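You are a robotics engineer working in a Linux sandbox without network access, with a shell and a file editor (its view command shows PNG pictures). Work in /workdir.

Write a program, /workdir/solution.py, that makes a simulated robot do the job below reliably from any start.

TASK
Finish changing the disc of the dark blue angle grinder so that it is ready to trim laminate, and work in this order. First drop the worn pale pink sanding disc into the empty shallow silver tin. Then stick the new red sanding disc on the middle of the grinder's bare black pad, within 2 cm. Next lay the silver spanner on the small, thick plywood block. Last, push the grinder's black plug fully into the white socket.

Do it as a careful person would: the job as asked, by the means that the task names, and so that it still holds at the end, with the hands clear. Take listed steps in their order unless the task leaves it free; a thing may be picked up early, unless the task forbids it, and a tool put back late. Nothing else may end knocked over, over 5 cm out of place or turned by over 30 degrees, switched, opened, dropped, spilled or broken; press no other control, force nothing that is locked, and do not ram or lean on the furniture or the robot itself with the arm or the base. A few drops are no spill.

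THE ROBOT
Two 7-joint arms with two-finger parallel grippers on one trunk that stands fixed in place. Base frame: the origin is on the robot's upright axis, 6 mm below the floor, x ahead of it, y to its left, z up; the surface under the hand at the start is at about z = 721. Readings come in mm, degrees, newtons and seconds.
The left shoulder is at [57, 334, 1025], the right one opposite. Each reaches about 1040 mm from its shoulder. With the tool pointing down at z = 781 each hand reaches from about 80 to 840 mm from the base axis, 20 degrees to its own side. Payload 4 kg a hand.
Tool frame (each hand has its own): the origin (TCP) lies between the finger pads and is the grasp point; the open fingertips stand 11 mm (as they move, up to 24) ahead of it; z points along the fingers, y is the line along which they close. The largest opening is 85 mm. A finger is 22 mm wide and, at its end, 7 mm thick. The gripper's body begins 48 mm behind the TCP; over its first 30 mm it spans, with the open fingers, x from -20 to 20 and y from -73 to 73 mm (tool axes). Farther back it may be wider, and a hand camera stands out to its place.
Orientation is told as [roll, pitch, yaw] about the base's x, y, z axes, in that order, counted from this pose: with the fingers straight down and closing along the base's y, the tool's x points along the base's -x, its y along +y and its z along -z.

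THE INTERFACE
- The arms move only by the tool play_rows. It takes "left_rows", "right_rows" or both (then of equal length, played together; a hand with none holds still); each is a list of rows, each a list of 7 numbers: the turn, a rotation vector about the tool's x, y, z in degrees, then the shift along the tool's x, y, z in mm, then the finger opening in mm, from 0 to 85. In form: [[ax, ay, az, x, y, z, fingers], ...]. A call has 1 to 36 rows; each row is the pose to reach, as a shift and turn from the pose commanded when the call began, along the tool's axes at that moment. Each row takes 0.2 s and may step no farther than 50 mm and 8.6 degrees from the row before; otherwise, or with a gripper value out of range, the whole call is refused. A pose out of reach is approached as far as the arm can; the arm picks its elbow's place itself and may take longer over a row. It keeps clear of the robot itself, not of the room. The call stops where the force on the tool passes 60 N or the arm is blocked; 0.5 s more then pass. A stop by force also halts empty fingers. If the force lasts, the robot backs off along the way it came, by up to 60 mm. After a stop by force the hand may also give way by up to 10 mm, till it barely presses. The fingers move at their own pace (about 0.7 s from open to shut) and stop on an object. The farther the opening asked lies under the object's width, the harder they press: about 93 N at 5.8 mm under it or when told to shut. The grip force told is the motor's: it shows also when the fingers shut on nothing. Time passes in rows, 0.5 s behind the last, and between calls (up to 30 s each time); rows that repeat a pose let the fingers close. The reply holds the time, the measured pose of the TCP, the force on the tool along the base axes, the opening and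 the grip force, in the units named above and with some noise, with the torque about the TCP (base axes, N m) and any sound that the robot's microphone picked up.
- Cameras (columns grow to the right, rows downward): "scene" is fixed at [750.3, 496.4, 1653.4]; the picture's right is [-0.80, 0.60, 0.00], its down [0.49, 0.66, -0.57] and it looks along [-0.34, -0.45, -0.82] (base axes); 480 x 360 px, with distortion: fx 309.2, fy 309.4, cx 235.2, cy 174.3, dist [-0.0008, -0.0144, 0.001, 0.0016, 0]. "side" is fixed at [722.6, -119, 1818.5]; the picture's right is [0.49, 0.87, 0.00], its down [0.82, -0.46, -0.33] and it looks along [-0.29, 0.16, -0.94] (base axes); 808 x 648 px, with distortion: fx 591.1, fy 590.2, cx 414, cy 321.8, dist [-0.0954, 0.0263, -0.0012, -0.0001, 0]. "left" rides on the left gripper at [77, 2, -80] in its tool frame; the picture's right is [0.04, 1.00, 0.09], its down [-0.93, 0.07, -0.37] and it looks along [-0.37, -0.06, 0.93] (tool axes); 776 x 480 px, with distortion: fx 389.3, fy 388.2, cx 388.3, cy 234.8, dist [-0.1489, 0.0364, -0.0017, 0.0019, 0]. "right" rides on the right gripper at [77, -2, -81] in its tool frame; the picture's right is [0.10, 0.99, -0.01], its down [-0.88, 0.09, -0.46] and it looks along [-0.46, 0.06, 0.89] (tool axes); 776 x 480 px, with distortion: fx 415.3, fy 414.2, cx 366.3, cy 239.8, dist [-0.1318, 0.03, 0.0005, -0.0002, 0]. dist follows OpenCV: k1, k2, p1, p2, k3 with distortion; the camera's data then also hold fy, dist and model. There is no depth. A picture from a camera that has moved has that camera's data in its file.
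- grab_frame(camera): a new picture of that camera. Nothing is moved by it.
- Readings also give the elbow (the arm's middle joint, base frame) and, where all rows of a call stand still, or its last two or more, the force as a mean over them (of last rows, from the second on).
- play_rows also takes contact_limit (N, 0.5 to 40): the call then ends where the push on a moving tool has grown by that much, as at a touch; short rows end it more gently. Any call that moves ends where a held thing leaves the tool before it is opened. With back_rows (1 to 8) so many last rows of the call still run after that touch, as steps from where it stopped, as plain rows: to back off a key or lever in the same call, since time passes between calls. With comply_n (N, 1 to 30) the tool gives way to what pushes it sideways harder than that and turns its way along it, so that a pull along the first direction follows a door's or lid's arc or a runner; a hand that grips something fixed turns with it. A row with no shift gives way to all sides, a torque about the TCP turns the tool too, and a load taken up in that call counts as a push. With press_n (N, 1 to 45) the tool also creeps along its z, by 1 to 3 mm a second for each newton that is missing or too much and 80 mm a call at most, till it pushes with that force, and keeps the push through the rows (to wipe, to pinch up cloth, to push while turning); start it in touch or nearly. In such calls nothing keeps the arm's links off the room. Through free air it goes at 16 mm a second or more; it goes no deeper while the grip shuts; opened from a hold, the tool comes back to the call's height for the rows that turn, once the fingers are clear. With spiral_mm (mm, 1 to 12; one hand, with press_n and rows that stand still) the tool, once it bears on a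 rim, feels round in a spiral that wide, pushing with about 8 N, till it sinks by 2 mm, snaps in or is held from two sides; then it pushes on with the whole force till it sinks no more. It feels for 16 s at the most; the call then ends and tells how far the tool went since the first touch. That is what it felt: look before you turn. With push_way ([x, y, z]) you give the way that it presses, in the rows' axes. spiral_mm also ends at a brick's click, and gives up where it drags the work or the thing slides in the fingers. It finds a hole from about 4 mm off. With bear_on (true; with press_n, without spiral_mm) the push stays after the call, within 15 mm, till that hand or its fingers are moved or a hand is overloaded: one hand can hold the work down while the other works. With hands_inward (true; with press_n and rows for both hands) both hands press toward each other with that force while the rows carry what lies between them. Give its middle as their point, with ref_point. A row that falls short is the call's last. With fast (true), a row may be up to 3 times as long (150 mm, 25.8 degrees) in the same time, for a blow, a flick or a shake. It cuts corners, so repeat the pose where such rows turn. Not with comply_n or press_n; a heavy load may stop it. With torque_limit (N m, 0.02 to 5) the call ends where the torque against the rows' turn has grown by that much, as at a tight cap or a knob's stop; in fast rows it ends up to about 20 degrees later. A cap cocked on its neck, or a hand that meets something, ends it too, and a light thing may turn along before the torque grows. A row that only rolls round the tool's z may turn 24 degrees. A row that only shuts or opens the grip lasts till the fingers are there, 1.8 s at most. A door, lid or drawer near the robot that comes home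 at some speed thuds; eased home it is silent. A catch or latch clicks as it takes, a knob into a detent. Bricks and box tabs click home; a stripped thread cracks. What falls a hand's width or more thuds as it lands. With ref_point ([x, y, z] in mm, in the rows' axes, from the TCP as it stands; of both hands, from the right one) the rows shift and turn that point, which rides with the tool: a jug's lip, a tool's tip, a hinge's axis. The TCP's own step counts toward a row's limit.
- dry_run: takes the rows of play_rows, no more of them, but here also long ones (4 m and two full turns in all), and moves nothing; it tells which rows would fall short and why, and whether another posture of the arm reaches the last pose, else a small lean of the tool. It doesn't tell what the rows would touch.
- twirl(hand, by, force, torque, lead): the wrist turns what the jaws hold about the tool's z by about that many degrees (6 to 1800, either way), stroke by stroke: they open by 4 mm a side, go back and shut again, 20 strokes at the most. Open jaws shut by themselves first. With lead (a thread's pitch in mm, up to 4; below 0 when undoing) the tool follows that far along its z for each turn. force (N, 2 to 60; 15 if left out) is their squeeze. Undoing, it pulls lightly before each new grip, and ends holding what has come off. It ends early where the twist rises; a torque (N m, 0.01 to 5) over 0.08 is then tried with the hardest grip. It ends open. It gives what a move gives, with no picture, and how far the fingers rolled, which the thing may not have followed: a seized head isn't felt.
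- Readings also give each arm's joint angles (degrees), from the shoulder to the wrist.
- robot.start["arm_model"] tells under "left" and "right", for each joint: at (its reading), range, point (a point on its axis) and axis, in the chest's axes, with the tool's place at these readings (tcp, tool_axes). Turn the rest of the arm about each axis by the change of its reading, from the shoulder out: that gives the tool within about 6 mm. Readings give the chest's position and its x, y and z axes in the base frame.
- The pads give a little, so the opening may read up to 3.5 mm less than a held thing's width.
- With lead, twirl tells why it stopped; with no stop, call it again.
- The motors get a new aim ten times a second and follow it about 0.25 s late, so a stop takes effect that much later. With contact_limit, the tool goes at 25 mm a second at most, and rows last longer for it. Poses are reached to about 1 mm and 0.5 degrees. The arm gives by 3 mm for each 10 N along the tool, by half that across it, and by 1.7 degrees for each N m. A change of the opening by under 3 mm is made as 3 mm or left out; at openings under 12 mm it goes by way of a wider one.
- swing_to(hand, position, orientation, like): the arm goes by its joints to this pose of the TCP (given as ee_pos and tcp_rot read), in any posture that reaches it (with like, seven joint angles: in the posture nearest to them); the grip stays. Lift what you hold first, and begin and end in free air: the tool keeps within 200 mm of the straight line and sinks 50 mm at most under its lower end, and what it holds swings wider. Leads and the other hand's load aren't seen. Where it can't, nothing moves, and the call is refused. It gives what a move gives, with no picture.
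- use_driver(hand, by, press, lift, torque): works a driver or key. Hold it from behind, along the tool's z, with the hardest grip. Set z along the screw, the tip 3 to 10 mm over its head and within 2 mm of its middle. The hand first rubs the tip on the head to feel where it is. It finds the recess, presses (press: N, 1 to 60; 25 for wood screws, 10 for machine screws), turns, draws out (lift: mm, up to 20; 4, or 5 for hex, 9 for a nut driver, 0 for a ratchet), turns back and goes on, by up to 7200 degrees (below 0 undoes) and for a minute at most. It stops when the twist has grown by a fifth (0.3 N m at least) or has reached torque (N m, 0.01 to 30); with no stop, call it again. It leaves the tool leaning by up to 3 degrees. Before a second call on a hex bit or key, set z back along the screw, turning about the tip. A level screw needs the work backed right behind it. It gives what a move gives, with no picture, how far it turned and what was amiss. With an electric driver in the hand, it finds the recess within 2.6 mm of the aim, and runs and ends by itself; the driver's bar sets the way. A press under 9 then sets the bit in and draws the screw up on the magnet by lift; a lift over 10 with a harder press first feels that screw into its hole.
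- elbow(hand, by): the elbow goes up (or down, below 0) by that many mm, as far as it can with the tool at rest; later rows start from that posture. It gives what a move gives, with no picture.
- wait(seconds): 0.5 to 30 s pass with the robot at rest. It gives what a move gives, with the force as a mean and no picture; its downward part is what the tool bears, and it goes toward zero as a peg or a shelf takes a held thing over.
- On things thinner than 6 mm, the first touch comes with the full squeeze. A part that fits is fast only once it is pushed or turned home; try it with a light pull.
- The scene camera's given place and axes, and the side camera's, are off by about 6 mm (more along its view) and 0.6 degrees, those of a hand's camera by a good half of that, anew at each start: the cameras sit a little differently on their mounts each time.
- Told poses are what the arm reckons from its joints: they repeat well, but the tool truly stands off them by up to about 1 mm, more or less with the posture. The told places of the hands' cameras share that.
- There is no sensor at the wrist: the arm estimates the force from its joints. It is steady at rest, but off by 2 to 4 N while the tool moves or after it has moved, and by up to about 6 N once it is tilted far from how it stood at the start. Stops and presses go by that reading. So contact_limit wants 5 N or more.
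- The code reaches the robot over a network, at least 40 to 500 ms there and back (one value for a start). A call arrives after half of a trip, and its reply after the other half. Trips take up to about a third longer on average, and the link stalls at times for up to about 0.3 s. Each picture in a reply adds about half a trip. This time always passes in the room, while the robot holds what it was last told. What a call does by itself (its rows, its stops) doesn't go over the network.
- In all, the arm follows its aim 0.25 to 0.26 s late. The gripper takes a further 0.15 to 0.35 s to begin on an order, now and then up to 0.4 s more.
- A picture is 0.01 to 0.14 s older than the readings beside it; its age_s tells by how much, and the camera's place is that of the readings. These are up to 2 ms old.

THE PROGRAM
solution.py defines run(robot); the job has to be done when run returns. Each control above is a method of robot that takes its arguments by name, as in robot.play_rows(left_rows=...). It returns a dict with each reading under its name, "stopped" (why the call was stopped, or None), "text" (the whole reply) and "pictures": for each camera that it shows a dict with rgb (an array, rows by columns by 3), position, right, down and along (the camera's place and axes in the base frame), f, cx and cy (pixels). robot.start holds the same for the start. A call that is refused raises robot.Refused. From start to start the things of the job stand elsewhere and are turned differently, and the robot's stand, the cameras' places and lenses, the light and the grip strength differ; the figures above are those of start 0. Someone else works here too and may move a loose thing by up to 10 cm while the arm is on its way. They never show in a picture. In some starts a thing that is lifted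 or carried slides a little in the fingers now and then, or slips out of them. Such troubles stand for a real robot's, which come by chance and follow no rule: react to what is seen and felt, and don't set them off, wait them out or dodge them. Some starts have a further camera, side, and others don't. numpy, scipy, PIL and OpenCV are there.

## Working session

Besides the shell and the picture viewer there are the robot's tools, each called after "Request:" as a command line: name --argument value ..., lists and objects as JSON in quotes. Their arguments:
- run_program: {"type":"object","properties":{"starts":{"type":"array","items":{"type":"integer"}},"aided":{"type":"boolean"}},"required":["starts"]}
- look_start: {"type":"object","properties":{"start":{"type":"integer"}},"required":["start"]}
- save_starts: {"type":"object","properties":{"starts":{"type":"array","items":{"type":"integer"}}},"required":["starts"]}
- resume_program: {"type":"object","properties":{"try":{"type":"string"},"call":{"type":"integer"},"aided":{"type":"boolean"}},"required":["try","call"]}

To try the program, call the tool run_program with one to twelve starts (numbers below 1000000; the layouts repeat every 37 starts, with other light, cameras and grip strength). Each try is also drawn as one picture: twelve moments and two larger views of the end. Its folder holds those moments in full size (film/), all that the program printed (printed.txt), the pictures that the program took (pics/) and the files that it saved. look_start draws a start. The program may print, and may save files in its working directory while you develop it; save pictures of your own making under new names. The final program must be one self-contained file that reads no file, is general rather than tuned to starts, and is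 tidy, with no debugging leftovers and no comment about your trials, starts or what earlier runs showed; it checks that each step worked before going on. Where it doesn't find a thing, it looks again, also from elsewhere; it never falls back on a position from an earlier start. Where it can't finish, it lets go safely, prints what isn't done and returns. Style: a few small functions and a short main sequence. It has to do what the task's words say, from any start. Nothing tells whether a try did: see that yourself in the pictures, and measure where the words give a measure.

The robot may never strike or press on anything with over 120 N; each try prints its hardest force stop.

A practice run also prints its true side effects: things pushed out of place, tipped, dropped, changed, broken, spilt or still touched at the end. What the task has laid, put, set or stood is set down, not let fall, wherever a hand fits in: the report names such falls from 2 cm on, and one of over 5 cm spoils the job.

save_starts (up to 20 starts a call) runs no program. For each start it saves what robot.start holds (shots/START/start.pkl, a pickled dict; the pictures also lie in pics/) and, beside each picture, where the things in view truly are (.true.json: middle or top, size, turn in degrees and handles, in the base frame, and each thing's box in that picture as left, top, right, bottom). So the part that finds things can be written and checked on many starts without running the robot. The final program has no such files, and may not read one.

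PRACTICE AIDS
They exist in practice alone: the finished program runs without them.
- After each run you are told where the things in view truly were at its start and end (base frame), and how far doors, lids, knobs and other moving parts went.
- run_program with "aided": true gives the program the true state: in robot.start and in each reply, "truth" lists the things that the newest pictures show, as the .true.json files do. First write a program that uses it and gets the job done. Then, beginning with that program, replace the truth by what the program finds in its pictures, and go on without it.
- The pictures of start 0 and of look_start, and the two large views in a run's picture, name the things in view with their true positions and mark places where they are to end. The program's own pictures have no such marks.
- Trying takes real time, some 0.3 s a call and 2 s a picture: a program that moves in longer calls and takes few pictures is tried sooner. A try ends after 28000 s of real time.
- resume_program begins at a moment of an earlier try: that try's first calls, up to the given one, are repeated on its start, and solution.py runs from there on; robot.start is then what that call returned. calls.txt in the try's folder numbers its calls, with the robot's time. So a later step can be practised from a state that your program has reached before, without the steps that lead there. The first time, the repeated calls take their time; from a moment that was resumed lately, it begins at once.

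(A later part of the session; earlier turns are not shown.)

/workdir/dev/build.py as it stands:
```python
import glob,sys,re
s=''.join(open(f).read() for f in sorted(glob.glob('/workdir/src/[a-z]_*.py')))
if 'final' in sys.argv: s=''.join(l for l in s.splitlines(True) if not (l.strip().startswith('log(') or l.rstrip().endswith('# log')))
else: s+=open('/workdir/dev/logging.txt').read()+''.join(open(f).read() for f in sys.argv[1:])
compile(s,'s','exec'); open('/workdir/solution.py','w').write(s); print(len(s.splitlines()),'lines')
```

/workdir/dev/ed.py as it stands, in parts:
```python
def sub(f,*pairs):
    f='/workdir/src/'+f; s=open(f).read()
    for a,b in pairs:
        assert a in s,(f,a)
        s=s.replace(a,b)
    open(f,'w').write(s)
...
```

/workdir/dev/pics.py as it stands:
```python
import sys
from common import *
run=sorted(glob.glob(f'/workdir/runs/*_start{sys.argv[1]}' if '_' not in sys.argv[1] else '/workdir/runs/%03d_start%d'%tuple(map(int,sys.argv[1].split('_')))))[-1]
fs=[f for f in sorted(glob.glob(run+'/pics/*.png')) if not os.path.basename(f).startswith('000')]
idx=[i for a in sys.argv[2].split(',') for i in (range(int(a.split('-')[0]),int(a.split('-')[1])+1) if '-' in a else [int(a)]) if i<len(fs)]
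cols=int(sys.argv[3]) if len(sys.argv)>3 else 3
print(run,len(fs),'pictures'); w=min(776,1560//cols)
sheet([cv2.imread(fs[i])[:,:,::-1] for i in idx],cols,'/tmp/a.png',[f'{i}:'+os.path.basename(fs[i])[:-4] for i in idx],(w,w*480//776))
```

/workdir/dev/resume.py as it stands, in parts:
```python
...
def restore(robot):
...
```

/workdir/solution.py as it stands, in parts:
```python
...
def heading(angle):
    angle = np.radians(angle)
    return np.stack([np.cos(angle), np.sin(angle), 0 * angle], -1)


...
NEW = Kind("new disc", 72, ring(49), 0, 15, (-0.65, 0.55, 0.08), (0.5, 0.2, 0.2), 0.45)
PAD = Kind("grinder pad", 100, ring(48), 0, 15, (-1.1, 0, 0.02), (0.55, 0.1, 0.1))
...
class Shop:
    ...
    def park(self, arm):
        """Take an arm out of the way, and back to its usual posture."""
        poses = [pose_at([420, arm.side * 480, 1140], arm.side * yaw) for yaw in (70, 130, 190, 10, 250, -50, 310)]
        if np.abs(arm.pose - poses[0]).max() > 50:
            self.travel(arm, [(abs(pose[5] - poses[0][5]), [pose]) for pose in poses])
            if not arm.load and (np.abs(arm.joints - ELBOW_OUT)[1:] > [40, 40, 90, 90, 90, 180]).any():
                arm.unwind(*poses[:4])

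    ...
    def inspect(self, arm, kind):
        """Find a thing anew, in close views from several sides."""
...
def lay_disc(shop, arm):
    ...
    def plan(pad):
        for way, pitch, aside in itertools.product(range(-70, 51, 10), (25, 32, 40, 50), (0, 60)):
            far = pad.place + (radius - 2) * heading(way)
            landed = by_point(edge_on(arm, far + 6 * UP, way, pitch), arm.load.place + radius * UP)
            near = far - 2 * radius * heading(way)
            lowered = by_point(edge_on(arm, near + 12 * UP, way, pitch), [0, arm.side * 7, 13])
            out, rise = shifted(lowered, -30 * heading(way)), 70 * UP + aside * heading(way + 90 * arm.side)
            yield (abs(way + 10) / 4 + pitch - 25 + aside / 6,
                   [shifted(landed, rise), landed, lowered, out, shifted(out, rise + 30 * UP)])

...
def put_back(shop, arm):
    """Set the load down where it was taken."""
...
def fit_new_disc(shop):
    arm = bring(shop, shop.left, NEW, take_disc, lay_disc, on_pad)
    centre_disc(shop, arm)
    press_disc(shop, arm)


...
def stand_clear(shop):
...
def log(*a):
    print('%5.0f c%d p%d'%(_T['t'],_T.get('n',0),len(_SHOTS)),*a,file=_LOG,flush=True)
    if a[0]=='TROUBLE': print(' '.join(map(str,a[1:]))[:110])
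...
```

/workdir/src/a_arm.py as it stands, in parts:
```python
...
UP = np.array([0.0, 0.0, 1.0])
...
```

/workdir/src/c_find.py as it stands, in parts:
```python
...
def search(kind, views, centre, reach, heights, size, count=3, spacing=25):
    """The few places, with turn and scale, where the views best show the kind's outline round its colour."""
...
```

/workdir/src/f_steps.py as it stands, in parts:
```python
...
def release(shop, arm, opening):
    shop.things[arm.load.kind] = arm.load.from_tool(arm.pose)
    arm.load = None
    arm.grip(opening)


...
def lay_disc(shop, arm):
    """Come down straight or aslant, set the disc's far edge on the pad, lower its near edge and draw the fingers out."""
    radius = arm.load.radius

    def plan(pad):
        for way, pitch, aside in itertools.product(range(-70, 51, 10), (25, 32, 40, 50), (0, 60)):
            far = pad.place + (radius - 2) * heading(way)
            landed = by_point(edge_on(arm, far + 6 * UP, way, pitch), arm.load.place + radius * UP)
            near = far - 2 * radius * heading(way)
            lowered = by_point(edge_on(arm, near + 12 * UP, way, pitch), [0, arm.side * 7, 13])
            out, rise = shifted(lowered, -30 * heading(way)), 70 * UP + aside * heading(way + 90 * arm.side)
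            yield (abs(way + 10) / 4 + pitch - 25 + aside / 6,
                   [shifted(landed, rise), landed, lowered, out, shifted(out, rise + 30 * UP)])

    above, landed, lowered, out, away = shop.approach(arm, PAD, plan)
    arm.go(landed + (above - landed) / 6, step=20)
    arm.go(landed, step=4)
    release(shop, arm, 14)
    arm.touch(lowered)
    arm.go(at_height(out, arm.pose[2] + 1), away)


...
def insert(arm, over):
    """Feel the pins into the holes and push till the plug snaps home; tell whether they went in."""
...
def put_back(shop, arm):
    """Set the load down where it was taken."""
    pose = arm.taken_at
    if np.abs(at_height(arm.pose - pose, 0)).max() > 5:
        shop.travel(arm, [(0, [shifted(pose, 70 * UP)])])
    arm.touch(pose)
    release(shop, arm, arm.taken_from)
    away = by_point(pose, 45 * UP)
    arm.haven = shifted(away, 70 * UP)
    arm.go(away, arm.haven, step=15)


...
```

```bash
cd /workdir/dev && sed -n 88,93p ../runs/064_start145/calls.txt; cat > /tmp/body.txt <<'E'

def run(robot):
    shop=restore(robot); arm=shop.left; arm.taken_from=34
    shop.park(arm)
    put_back(shop, arm); log('TROUBLE','put back', shop.inspect(arm, NEW).place.round(1))
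    fit_new_disc(shop); stand_clear(shop)
E
python3 resume.py 64_145 31 /tmp/body.txt; sed -i 's/(25, 32, 40, 50), (0, 60)/(50,), (0, 60)/' ../solution.py; grep -c "(50,), (0, 60)" ../solution.py
```

```text
88 215.8 s play_rows
89 218.0 s play_rows
90 220.1 s play_rows
91 228.1 s play_rows
92 228.4 s grab_frame
93 230.5 s play_rows
1374 lines
1
```

Request:
resume_program --try "064_start145" --call 90

```text
start 145: the program crashed; ended at 546 s after 119 calls; force stops 0; side effects: none; picture: runs/066_start145/film.png
truly, at the start (base frame, mm): used sanding disc middle [529.0, -202.0, 832.0], turned 85.0 degrees; shallow tin middle [766.0, -244.0, 742.0], turned 68.0 degrees; new coarse disc middle [537.0, -13.0, 788.0], turned 85.0 degrees; grinder pad face top [740.0, 256.0, 814.0], turned 85.0 degrees; spanner middle [773.0, -48.0, 720.0], turned -4.0 degrees; plywood block middle [423.0, 89.0, 725.0], turned 100.0 degrees; grinder plug middle [404.0, -187.0, 738.0], turned 137.0 degrees; socket middle [364.0, -483.0, 747.0], turned 85.0 degrees; glue spreader middle [638.0, 140.0, 997.0], turned 110.0 degrees; cut-off glue bottle middle [638.0, 140.0, 856.0], turned 85.0 degrees; claw hammer middle [530.0, -499.0, 731.0], turned 92.0 degrees; amber screw tub middle [674.0, -392.0, 755.0], turned 79.0 degrees; laminate chip middle [624.0, -420.0, 717.0], turned -176.0 degrees; wood stain tin middle [549.0, -198.0, 774.0], turned 85.0 degrees; grinder switch middle [643.0, 232.0, 746.0], slid to 0.0 (shut 0.0, open 11.0); small wax polish tin middle [537.0, -13.0, 752.0], turned 85.0 degrees
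truly, at the end (base frame, mm): used sanding disc middle [764.0, -243.0, 721.0], turned 107.0 degrees; shallow tin middle [766.0, -244.0, 742.0], turned 68.0 degrees; new coarse disc middle [553.0, 103.0, 717.0], turned 47.0 degrees; grinder pad face top [740.0, 256.0, 814.0], turned 85.0 degrees; spanner middle [773.0, -48.0, 720.0], turned -4.0 degrees; plywood block middle [423.0, 89.0, 725.0], turned 100.0 degrees; grinder plug middle [404.0, -187.0, 738.0], turned 137.0 degrees; socket middle [364.0, -483.0, 747.0], turned 85.0 degrees; cut-off glue bottle middle [638.0, 140.0, 856.0], turned 85.0 degrees; glue spreader middle [638.0, 140.0, 997.0], turned 110.0 degrees; small wax polish tin middle [537.0, -13.0, 752.0], turned 85.0 degrees; grinder switch middle [643.0, 232.0, 746.0], slid to 0.0 (shut 0.0, open 11.0); angle grinder middle [624.0, 266.0, 752.0], turned -5.0 degrees; grinder pad middle [740.0, 256.0, 808.0], turned to -0.0 degrees (shut 0.0, open 360.0); flat file middle [680.0, 339.0, 719.0], turned 178.0 degrees; laminate chip middle [778.0, 172.0, 717.0], turned 63.0 degrees
truly, parts that move: grinder switch slides from 0 (shut) to 11 (open) mm: 0 at the start, 0 to 0 on the way, 0 at the end; grinder pad turns from 0 (shut) to 360 (open) degrees: -0 at the start, -0 to -0 on the way, -0 at the end
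put back [553.4 103.9 717. ]
new disc there is no hold for the fingers
new disc there is no hold for the fingers
new disc there is no hold for the fingers
new disc there is no hold for the fingers
new disc there is no hold for the fingers
new disc there is no hold for the fingers
new disc there is no hold for the fingers
new disc there is no hold for the fingers
Traceback (most recent call last):
  File "solution.py", line 1374, in run
    fit_new_disc(shop); stand_clear(shop)
    ~~~~~~~~~~~~^^^^^^
  File "solution.py", line 1284, in fit_new_disc
    arm = bring(shop, shop.left, NEW, take_disc, lay_disc, on_pad)
  File "solution.py", line 1275, in bring
    raise Trouble(why or f"the {kind.name} did not get there")
<run_path>.Trouble: the new disc did not get there
```

```bash
cd /workdir/dev && grep -v "find\|flips\|holes" ../runs/066_start145/log.txt | cut -c1-170 | head -6; python3 - <<'E'
import sys; sys.path.insert(0,'/workdir/dev')
from ed import *
sub('f_steps.py',('release(shop, arm, arm.taken_from)','release(shop, arm, arm.taken_from + 8)'))
E
sed -i 's/taken_from=34/taken_from=42/' /tmp/body.txt
python3 resume.py 64_145 31 /tmp/body.txt; sed -i 's/(25, 32, 40, 50), (0, 60)/(50,), (0, 60)/' ../solution.py; grep -c "(50,), (0, 60)" ../solution.py
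```

```text
  219 c0 p0 choose left [ 420.  480. 1140.    0.   -0.   70.] cost 0 gap 26 (16) play 17
  224 c1 p0    . left [ 420.6  481.3 1139.    -0.1   -0.1   70.1] w 1.2 F [-1.3, -3.7, -2.6]  
  224 c1 p0 choose left [518.  42. 878. -76. -27.  20.] cost 0 gap 26 (16) play 21
  244 c6 p0 choose left [480.  45. 973.  -3.  -4. -40.] cost 4 gap 33 (18) play 27
  249 c8 p1 choose left [480. -45. 973.   3.  -4.  40.] cost 5 gap 55 (18) play 34
  254 c10 p2 choose left [545. -69. 973.   5.   1. 100.] cost 4 gap 107 (18) play 20
1374 lines
1
```

Request:
resume_program --try "064_start145" --call 90

```text
start 145: the program crashed; ended at 1101 s after 410 calls; force stops 0; side effects: disc coarse tipped; disc coarse was dropped, not set down; picture: runs/067_start145/film.png
truly, at the start (base frame, mm): used sanding disc middle [529.0, -202.0, 832.0], turned 85.0 degrees; shallow tin middle [766.0, -244.0, 742.0], turned 68.0 degrees; new coarse disc middle [537.0, -13.0, 788.0], turned 85.0 degrees; grinder pad face top [740.0, 256.0, 814.0], turned 85.0 degrees; spanner middle [773.0, -48.0, 720.0], turned -4.0 degrees; plywood block middle [423.0, 89.0, 725.0], turned 100.0 degrees; grinder plug middle [404.0, -187.0, 738.0], turned 137.0 degrees; socket middle [364.0, -483.0, 747.0], turned 85.0 degrees; glue spreader middle [638.0, 140.0, 997.0], turned 110.0 degrees; cut-off glue bottle middle [638.0, 140.0, 856.0], turned 85.0 degrees; claw hammer middle [530.0, -499.0, 731.0], turned 92.0 degrees; amber screw tub middle [674.0, -392.0, 755.0], turned 79.0 degrees; laminate chip middle [624.0, -420.0, 717.0], turned -176.0 degrees; wood stain tin middle [549.0, -198.0, 774.0], turned 85.0 degrees; grinder switch middle [643.0, 232.0, 746.0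], slid to 0.0 (shut 0.0, open 11.0); small wax polish tin middle [537.0, -13.0, 752.0], turned 85.0 degrees
truly, at the end (base frame, mm): used sanding disc middle [764.0, -243.0, 721.0], turned 107.0 degrees; shallow tin middle [766.0, -244.0, 742.0], turned 68.0 degrees; new coarse disc middle [816.0, 194.0, 718.0], turned -15.0 degrees; grinder pad face top [740.0, 256.0, 814.0], turned 85.0 degrees; spanner middle [773.0, -48.0, 720.0], turned -4.0 degrees; plywood block middle [423.0, 89.0, 725.0], turned 100.0 degrees; grinder plug middle [404.0, -187.0, 738.0], turned 137.0 degrees; socket middle [364.0, -483.0, 747.0], turned 85.0 degrees; glue spreader middle [638.0, 140.0, 997.0], turned 110.0 degrees; claw hammer middle [530.0, -499.0, 731.0], turned 92.0 degrees
truly, parts that move: grinder switch slides from 0 (shut) to 11 (open) mm: 0 at the start, 0 to 0 on the way, 0 at the end; grinder pad turns from 0 (shut) to 360 (open) degrees: -0 at the start, -0 to 0.5 on the way, 0.5 at the end
put back [534.6   1.9 787.7]
new disc the new disc is not to be found
new disc the new disc is not to be found
new disc the new disc is not to be found
new disc the new disc is not to be found
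new disc the new disc is not to be found
new disc the new disc is not to be found
new disc the new disc is not to be found
new disc the new disc is not to be found
Traceback (most recent call last):
  File "solution.py", line 1374, in run
    fit_new_disc(shop); stand_clear(shop)
    ~~~~~~~~~~~~^^^^^^
  File "solution.py", line 1284, in fit_new_disc
    arm = bring(shop, shop.left, NEW, take_disc, lay_disc, on_pad)
  File "solution.py", line 1275, in bring
    raise Trouble(why or f"the {kind.name} did not get there")
<run_path>.Trouble: the new disc is not to be found
```

```bash
cd /workdir/dev && grep -v "find\|flips\|holes" ../runs/067_start145/log.txt | cut -c1-170 | sed -n 8,26p; python3 - <<'E'
import glob,re,numpy as np,collections
c=collections.defaultdict(list)
for f in sorted(glob.glob('/workdir/runs/0[3-6]*/log.txt')):
    L=[l for l in open(f) if ' find ' not in l]
    for i,l in enumerate(L):
        if 'stayed grinder pad' in l:
            ch=[x for x in L[max(0,i-4):i] if 'choose' in x]; op=[x for x in L[i:i+12] if 'on pad' in x]
            if ch and op:
                v=[float(x) for x in re.search(r'\[(.*?)\]',ch[-1]).group(1).split()]
                c[round(90-np.hypot(v[3],v[4]))].append(f.split('/')[-2].replace('_start','_')+':%d'%np.linalg.norm([float(x) for x in re.search(r'\[(.*?)\]',op[0]).group(1).split()][:2]))
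for k in sorted(c): print(k,*c[k])
E
python3 pics.py 67_145 7,8,9,10 2
```

```text
  259 c12 p3 choose left [547. -67. 961.   5.   1. 100.] cost 2 gap 116 (18) play 22
  262 c14 p4 choose left [481. -43. 961.   3.  -4.  40.] cost 4 gap 115 (5) play 37
  266 c16 p5 choose left [481.  47. 961.  -3.  -4. -40.] cost 4 gap 32 (18) play 25
  271 c18 p6 on pad [-206.7 -254.5  -24.2]
  273 c19 p6 choose left [501.  96. 918. -75. -27.  20.] cost 42 gap 13 (12) play 18
  279 c21 p7 stayed new disc [-0.5  0.7] 0.9
  285 c24 p7    grasp [515.7  53.1 808.6 -75.1 -26.9  19.8] w 1.2
  292 c28 p7    grasp [515.9  52.4 807.6 -75.3 -27.7  20. ] w 1.2
  294 c29 p7 choose left [732. 264. 957. -26. -31.  50.] cost 224 gap -2 (8) play 22
  300 c31 p7    load [753.  245.6 924.1] w 1.2
  300 c31 p8 stayed grinder pad [-0.9  1. ] 0.96
  317 c37 p8 choose left [ 640.  246. 1096.    0.   -5.    0.] cost 21 gap 29 (18) play 14
  321 c39 p9 choose left [ 718.  307. 1028.   -4.   -3.  300.] cost 69 gap 31 (18) play 17
  332 c42 p10 choose left [ 766.  186. 1031.   -0.  -19.  180.] cost 42 gap 40 (18) play 28
  339 c44 p11 choose left [ 420.  480. 1140.    0.   -0.   70.] cost 12 gap 12 (18) play 18
  403 c81 p29 TROUBLE new disc the new disc is not to be found
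  408 c83 p29 choose left [ 766.  186. 1031.   -0.  -19.  180.] cost 62 gap 9 (18) play 30
  413 c85 p30 choose left [ 640.  246. 1096.    0.   -5.    0.] cost 77 gap 8 (18) play 19
  421 c87 p31 choose left [ 718.  307. 1028.   -4.   -3.  300.] cost 34 gap 31 (18) play 19
25 034_75:4 034_76:14 034_77:5 034_89:1 034_90:1 034_91:27 034_92:13 034_93:1 034_95:1 034_99:0 038_103:0 038_104:1 038_105:4 038_106:2 038_109:4 038_110:2 051_111:5 051_113:1 051_114:2 051_116:1 051_117:5 051_118:11 051_119:11 051_120:16 051_121:15 051_122:7 054_123:1 054_127:2 054_134:5 064_145:5 064_146:2
31 034_98:2 038_101:10 038_102:1 038_135:2
32 034_94:0 038_100:4 038_107:0 051_112:3 051_115:1 064_144:1
40 038_108:4
/workdir/runs/067_start145 176 pictures
```

View /tmp/a.png

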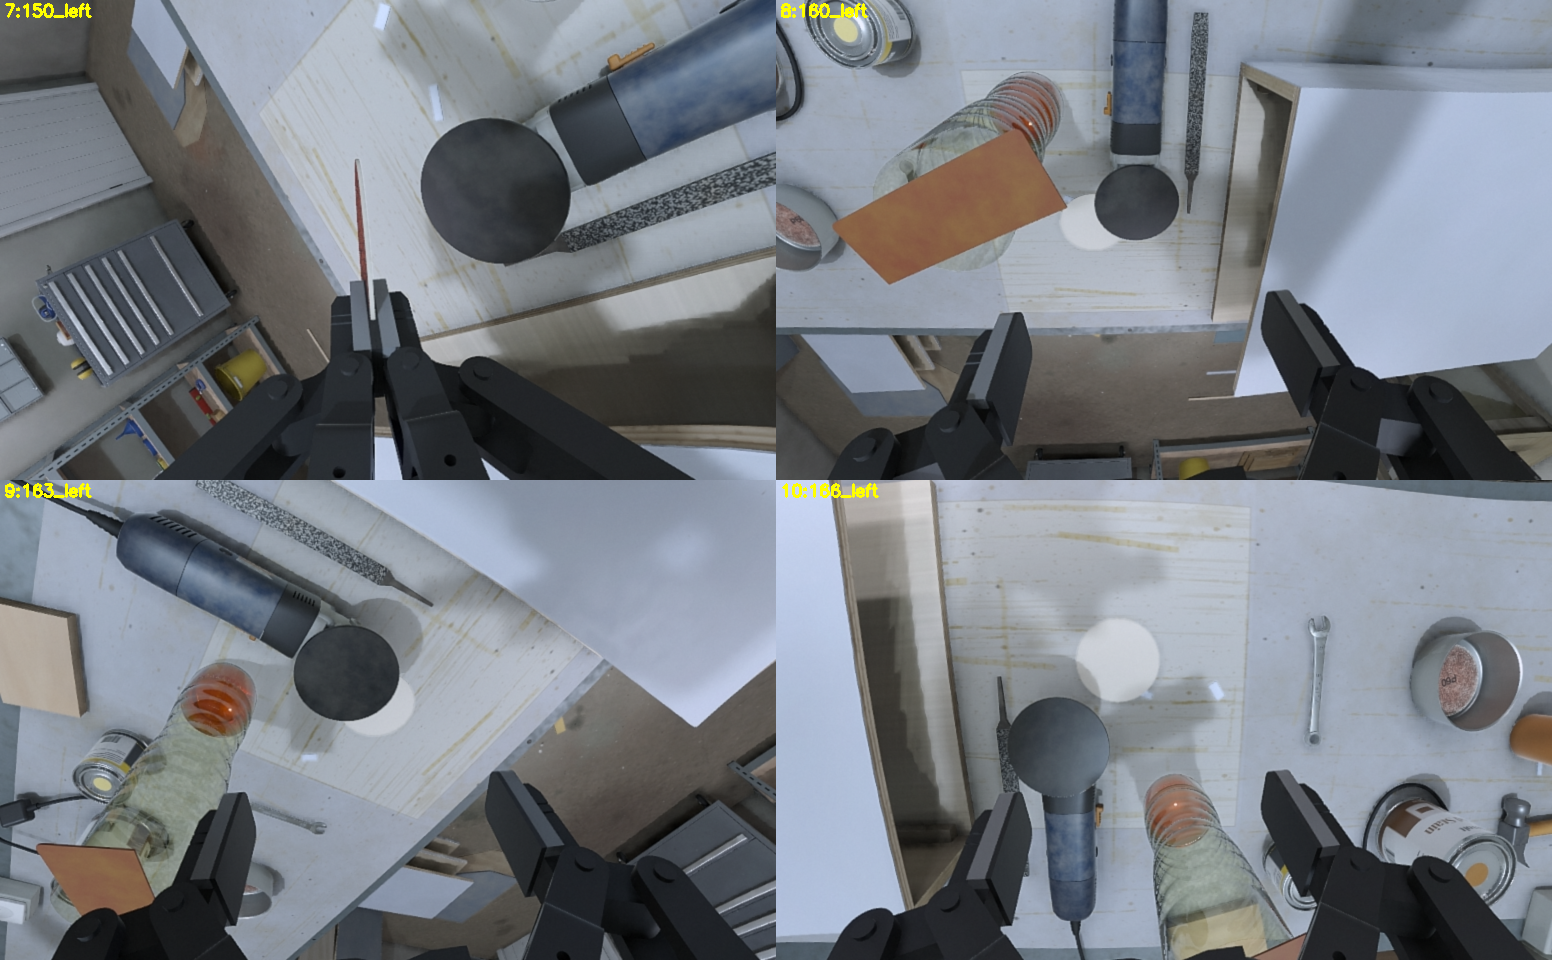

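```bash
cd /workdir/dev && python3 - <<'E'
import sys; sys.path.insert(0,'/workdir/dev')
from ed import *
sub('f_steps.py',('(25, 32, 40, 50), (0, 60)','(25, 32, 40), (0, 60)'),
('far = pad.place + (radius - 2) * heading(way)','far = pad.place + (radius - max(2, pitch - 31)) * heading(way)'),
('''"""Come down straight or aslant, set the disc's far edge on the pad, lower its near edge and draw the fingers out."""''','''"""Come down straight or aslant, set the disc's far edge on the pad, lower its near edge and draw back."""'''))
E
cat > /tmp/body.txt <<'E'

def run(robot):
    shop=restore(robot); arm=shop.left
    lay_disc(shop, arm); print(shop.inspect(arm, NEW).place-shop.things[PAD].place)
E
python3 resume.py 64_145 31 /tmp/body.txt; sed -i 's/(25, 32, 40), (0, 60)/(40,), (0, 60)/' ../solution.py; grep -c "(40,), (0, 60)" ../solution.py
```

```text
1372 lines
1
```

Request:
resume_program --try "064_start145" --call 90

```text
start 145: the program ran to its end; ended at 266 s after 15 calls; force stops 0; side effects: none; picture: runs/068_start145/film.png
truly, at the start (base frame, mm): used sanding disc middle [529.0, -202.0, 832.0], turned 85.0 degrees; shallow tin middle [766.0, -244.0, 742.0], turned 68.0 degrees; new coarse disc middle [537.0, -13.0, 788.0], turned 85.0 degrees; grinder pad face top [740.0, 256.0, 814.0], turned 85.0 degrees; spanner middle [773.0, -48.0, 720.0], turned -4.0 degrees; plywood block middle [423.0, 89.0, 725.0], turned 100.0 degrees; grinder plug middle [404.0, -187.0, 738.0], turned 137.0 degrees; socket middle [364.0, -483.0, 747.0], turned 85.0 degrees; glue spreader middle [638.0, 140.0, 997.0], turned 110.0 degrees; cut-off glue bottle middle [638.0, 140.0, 856.0], turned 85.0 degrees; claw hammer middle [530.0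, -499.0, 731.0], turned 92.0 degrees; amber screw tub middle [674.0, -392.0, 755.0], turned 79.0 degrees; laminate chip middle [624.0, -420.0, 717.0], turned -176.0 degrees; wood stain tin middle [549.0, -198.0, 774.0], turned 85.0 degrees; grinder switch middle [643.0, 232.0, 746.0], slid to 0.0 (shut 0.0, open 11.0); small wax polish tin middle [537.0, -13.0, 752.0], turned 85.0 degrees
truly, at the end (base frame, mm): used sanding disc middle [764.0, -243.0, 721.0], turned 107.0 degrees; shallow tin middle [766.0, -244.0, 742.0], turned 68.0 degrees; new coarse disc middle [739.0, 257.0, 815.0], turned 126.0 degrees; grinder pad face top [740.0, 256.0, 814.0], turned 85.0 degrees; spanner middle [773.0, -48.0, 720.0], turned -4.0 degrees; plywood block middle [423.0, 89.0, 725.0], turned 100.0 degrees; grinder plug middle [404.0, -187.0, 738.0], turned 137.0 degrees; socket middle [364.0, -483.0, 747.0], turned 85.0 degrees; glue spreader middle [638.0, 140.0, 997.0], turned 110.0 degrees; cut-off glue bottle middle [638.0, 140.0, 856.0], turned 85.0 degrees; grinder pad middle [740.0, 256.0, 808.0], turned to -0.4 degrees (shut 0.0, open 360.0); grinder switch middle [643.0, 232.0, 746.0], slid to 0.0 (shut 0.0, open 11.0); angle grinder middle [624.0, 266.0, 752.0], turned -5.0 degrees; laminate chip middle [778.0, 172.0, 717.0], turned 63.0 degrees; laminate chip middle [771.0, 80.0, 717.0], turned -152.0 degrees; flat file middle [680.0, 339.0, 719.0], turned 178.0 degrees
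truly, parts that move: grinder switch slides from 0 (shut) to 11 (open) mm: 0 at the start, 0 to 0 on the way, 0 at the end; grinder pad turns from 0 (shut) to 360 (open) degrees: -0 at the start, -0.4 to -0 on the way, -0.4 at the end
[-0.84730115  1.26590706  2.77823695]
```

```bash
cd /workdir && python3 dev/build.py final && awk 'length>120 {print FILENAME":"FNR": "$0}' solution.py; cat dev/ff.sh; sed -n 1,200p dev/fake.py | tail -30
```

```text
1295 lines
solution.py:287:         self.lens = np.array([[picture["f"], 0, picture["cx"]], [0, picture.get("fy", picture["f"]), picture["cy"]], UP])
solution.py:531:     strength *= free.min(1, keepdims=True) * (strength == ndimage.maximum_filter1d(strength, 3, mode="constant", cval=9))
solution.py:1113:         for half_turn, pitch, roll in itertools.product((0, 180), (0, -15, 15, -30, 30, -45, 45), (0, -12, 12, -24, 24)):
export OMP_NUM_THREADS=1 OPENBLAS_NUM_THREADS=1
(python3 fake.py $(seq 0 17) > /tmp/f1 2>&1 &  python3 fake.py $(seq 18 36) > /tmp/f2 2>&1; wait); cat /tmp/f1 /tmp/f2 | cut -c1-200
            P=[q for o in shop.things if o not in(k,PAD) for q in shop.posts_of(o)]+[x.post() for x in shop.stands.values()]
            while True:
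                n=t._replace(place=t.place+rng.uniform(60,100)*heading(rng.uniform(0,360)))
                if int(a[2:])>=30: n=t._replace(place=t.place+((shop.things[BLOCK].place-t.place)*rng.uniform(0,1)+rng.uniform(0,70)*heading(rng.uniform(0,360)))*[1,1,0],axes=turn(UP*rng.uniform(0,360)))
                if gaps(n.outline()[0]*[1,1,0]+(shop.bench+3)*UP,P).min()>(1 if int(a[2:])>=30 else 8) and n.place[0]>shop.things[SOCKET].place[0]-20: break
            shop.things[k]=n; print(k.name,n.place[:2].round(),end=' ')
    if '-42' in sys.argv: shop.things[SPANNER]=shop.things[SPANNER]._replace(place=shop.things[SPANNER].place+[85,21,0])
    for a in shop.arms: a.go(pose_at([450,a.side*450,1140],a.side*30),pose_at([400,a.side*500,1140],a.side*30))
    STEPS[0]=('s',lambda s:0); shop.views=[]; shop.look=lambda arm:Thing(0,by_point(arm.pose,[-77,0,80])[:3],0,0); has_stayed=lambda *a:True; rim_under=lambda d,g,v:g[0]
    def loc(kind,*a):
        r.w={SPANNER:14,PLUG:34*sc,SOCKET:34*sc}.get(kind,1.2); return shop.things[kind]
    shop.locate=loc; seen=set()
    def touch(arm,pose,force=6):
        v=(pose-arm.pose)[:3]; t=shop.things[SPANNER]
        if force==8:
            rr=(by_point(arm.pose,-TIP*UP)[:3]-t.place)@t.axes[:,0]*t.axes[:,0]; v=v-10*unit(v); w=np.cross(rr,v)/(3000+rr@rr)
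            shop.things[SPANNER]=t._replace(place=t.place+v-np.cross(w,rr),axes=turn(np.degrees(np.arctan(w))*UP)@t.axes); OUT.append(('push',('T',str(v[:2].round())+' w%.0f'%np.degrees(w[2]))))
        return touch0(arm,pose,force)
    Arm.touch=touch
    def arrived(shop,arm,t):
        if np.linalg.norm((t.place-shop.things[{WORN:TIN,NEW:PAD,SPANNER:BLOCK,PLUG:SOCKET}[t.kind]].place)[:2])<30:
            if t.kind is NEW: shop.things[NEW]=t._replace(place=shop.things[PAD].place+UP)
            if t.kind is WORN: shop.things[WORN]=t._replace(place=shop.things[TIN].place-45*UP)
            return True
        seen.add(t.kind)
    in_tin=on_pad=on_block=in_socket=arrived
    if '-s' in sys.argv:
        STEPS[1]=STEPS[2]=STEPS[4]=STEPS[0]; shop.things[WORN]=shop.things[WORN]._replace(place=shop.things[TIN].place-45*UP); shop.things[NEW]=shop.things[NEW]._replace(place=shop.things[PAD].place+UP)
    Shop0=Shop; Shop=lambda r:shop; run(r); Shop=Shop0
    print(s,'rows',r.rows,'calls',r.calls,'%.0fs'%(time.time()-t0),'look max',max(int(a[3][5:]) for w,a in OUT if w=='look_at'),'|','|'.join(w[:7]+' '+(a[3][5:]+' '+a[4].replace('gap ','g').replace('play ','p') if a[0]=='choose' else '!'+a[1]) for w,a in OUT if w not in('look_at','park','swing') and (a[0]!='choose' or int(a[3][5:])>65)),flush=True)
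```

```bash
cd /workdir/dev && python3 - <<'E'
import sys; sys.path.insert(0,'/workdir/dev')
from ed import *
sub('b_view.py',('''        self.lens = np.array([[picture["f"], 0, picture["cx"]], [0, picture.get("fy", picture["f"]), picture["cy"]], UP])''',
'''        fx, fy = picture["f"], picture.get("fy", picture["f"])
        self.lens = np.array([[fx, 0, picture["cx"]], [0, fy, picture["cy"]], [0, 0, 1]])'''))
sub('c_find.py',('''    strength *= free.min(1, keepdims=True) * (strength == ndimage.maximum_filter1d(strength, 3, mode="constant", cval=9))''',
'''    crest = strength == ndimage.maximum_filter1d(strength, 3, mode="constant", cval=9)
    strength *= free.min(1, keepdims=True) * crest'''))
sub('f_steps.py',('''        for half_turn, pitch, roll in itertools.product((0, 180), (0, -15, 15, -30, 30, -45, 45), (0, -12, 12, -24, 24)):''',
'''        pitches, rolls = (0, -15, 15, -30, 30, -45, 45), (0, -12, 12, -24, 24)
        for half_turn, pitch, roll in itertools.product((0, 180), pitches, rolls):'''))
E
timeout 570 bash ff.sh | cut -c1-170
```

```text
0 rows 1141 calls 102 21s look max 47 | take_di 89 g3 (6) p19
1 rows 1184 calls 105 21s look max 44 | take_di 70 g3 (5) p11|take_di 97 g3 (6) p32
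2 rows 1339 calls 119 26s look max 102 | take_di 95 g3 (5) p7|take_di 106 g3 (6) p20|bring !spanner|reach_o 113 g3 (13) p19|push ![-69. -41.] w-0
3 rows 1526 calls 132 27s look max 145 | take_di 103 g3 (6) p18|bring !spanner|reach_o 134 g10 (5) p11|push ![-45.   5.] w-0|bring !spanner|push ![-80.   8.] w-42|take_sp
4 rows 1173 calls 104 22s look max 116 | take_di 103 g3 (5) p8|take_di 122 g3 (6) p28|lay_dis 99 g5 (11) p13|push_pl 76 g29 (20) p16
5 rows 1531 calls 132 25s look max 130 | take_di 92 g3 (6) p13|bring !spanner|reach_o 118 g10 (6) p33|push ![-79.  13.] w-0|bring !spanner|reach_o 72 g20 (0) p32|push ![-
6 rows 1246 calls 105 20s look max 72 | take_di 78 g3 (5) p14|take_di 87 g3 (6) p29|push_pl 81 g30 (20) p19
7 rows 1172 calls 104 19s look max 44 | take_di 105 g3 (5) p8|take_di 87 g3 (6) p24
8 rows 1234 calls 106 20s look max 82 | take_di 86 g3 (6) p12|lay_dis 69 g7 (7) p11
9 rows 1186 calls 103 19s look max 47 | take_di 87 g3 (5) p9|take_di 97 g3 (6) p31|lay_spa 66 g11 (6) p32|take_pl 86 g7 (5) p34
10 rows 1133 calls 102 18s look max 68 | take_di 90 g3 (6) p23|lay_dis 85 g6 (12) p11
11 rows 1152 calls 103 20s look max 85 | take_di 103 g3 (6) p26|lay_dis 120 g7 (7) p5
12 rows 1153 calls 103 21s look max 49 | take_di 77 g3 (5) p11|take_di 116 g3 (6) p26|take_sp 66 g3 (14) p19|lay_spa 78 g9 (5) p37
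13 rows 1197 calls 105 21s look max 90 | take_di 67 g3 (6) p19|lay_spa 126 g3 (5) p28
14 rows 1181 calls 103 18s look max 68 | take_di 68 g3 (6) p23
15 rows 1134 calls 103 18s look max 49 | take_di 106 g3 (5) p1|take_di 121 g3 (6) p24
16 rows 1212 calls 105 19s look max 61 | take_di 73 g4 (5) p10|take_di 90 g3 (6) p13
17 rows 1203 calls 103 18s look max 129 | take_di 94 g3 (6) p31|push_pl 91 g31 (21) p34
18 rows 1191 calls 104 21s look max 87 | take_di 86 g3 (6) p26|lay_dis 94 g4 (11) p21
19 rows 1180 calls 104 20s look max 99 | take_di 68 g3 (5) p15|take_di 79 g3 (6) p16
20 rows 1181 calls 103 21s look max 113 | take_di 133 g3 (6) p16
21 rows 1208 calls 104 21s look max 61 | take_di 92 g3 (6) p24
22 rows 1201 calls 104 19s look max 153 | 
23 rows 1143 calls 102 20s look max 71 | take_di 80 g3 (6) p26|take_pl 126 g8 (24) p12
24 rows 1351 calls 119 22s look max 76 | take_di 90 g3 (5) p16|take_di 67 g3 (6) p17|bring !spanner|reach_o 68 g9 (14) p21|push ![-69. -40.] w-0|push_pl 96 g32 (21) p20
25 rows 1183 calls 104 19s look max 111 | take_di 74 g3 (5) p8|take_di 92 g3 (6) p26|lay_dis 68 g7 (7) p23|press_d 69 g11 (8) p25
26 rows 1214 calls 106 21s look max 47 | take_di 82 g3 (5) p19|take_di 74 g3 (6) p19|lay_dis 73 g6 (7) p10
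27 rows 1149 calls 102 20s look max 46 | take_di 77 g3 (5) p18|take_di 95 g3 (6) p30
28 rows 1200 calls 103 19s look max 56 | take_di 107 g3 (6) p19
29 rows 1462 calls 121 22s look max 79 | take_di 78 g3 (5) p6|take_di 104 g3 (6) p25|bring !spanner|reach_o 182 g-1 (13) p5|push ![-71. -38.] w-0|push_pl 80 g32 (20) p32
30 rows 1332 calls 113 22s look max 140 | take_di 79 g3 (5) p14|take_di 70 g3 (6) p23|bring !spanner|take_sp 66 g10 (14) p35
31 rows 1204 calls 104 19s look max 48 | take_di 95 g3 (5) p18|take_di 97 g3 (6) p31
32 rows 1138 calls 103 18s look max 42 | take_di 68 g3 (5) p15|take_di 107 g3 (6) p30
33 rows 1241 calls 105 18s look max 116 | take_di 126 g3 (6) p16|take_pl 123 g8 (2) p13
34 rows 1193 calls 105 19s look max 63 | take_di 101 g3 (5) p7|take_di 100 g3 (6) p28|take_pl 93 g6 (0) p20
35 rows 1358 calls 119 21s look max 46 | take_di 104 g3 (5) p6|take_di 102 g3 (6) p15|bring !spanner|push ![-79.  15.] w-42|lay_spa 70 g2 (6) p23
36 rows 1175 calls 105 18s look max 52 | take_di 100 g3 (5) p18|take_di 95 g3 (6) p26
```

```bash
cd /workdir && python3 dev/build.py final && awk 'length>120' solution.py; grep -n "log(\|# log\|debug" solution.py; cp solution.py final_c.py; rm -rf src_069; cp -r src src_069
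```

```text
1298 lines
295:        logs = np.log(cv2.GaussianBlur(picture["rgb"].astype(np.float32), (0, 0), 0.7) + 15)
298:        logs = np.minimum(logs - white, np.log(np.float32(270)) - white.max())
500:        colour = np.log(colour + 0.03)
```

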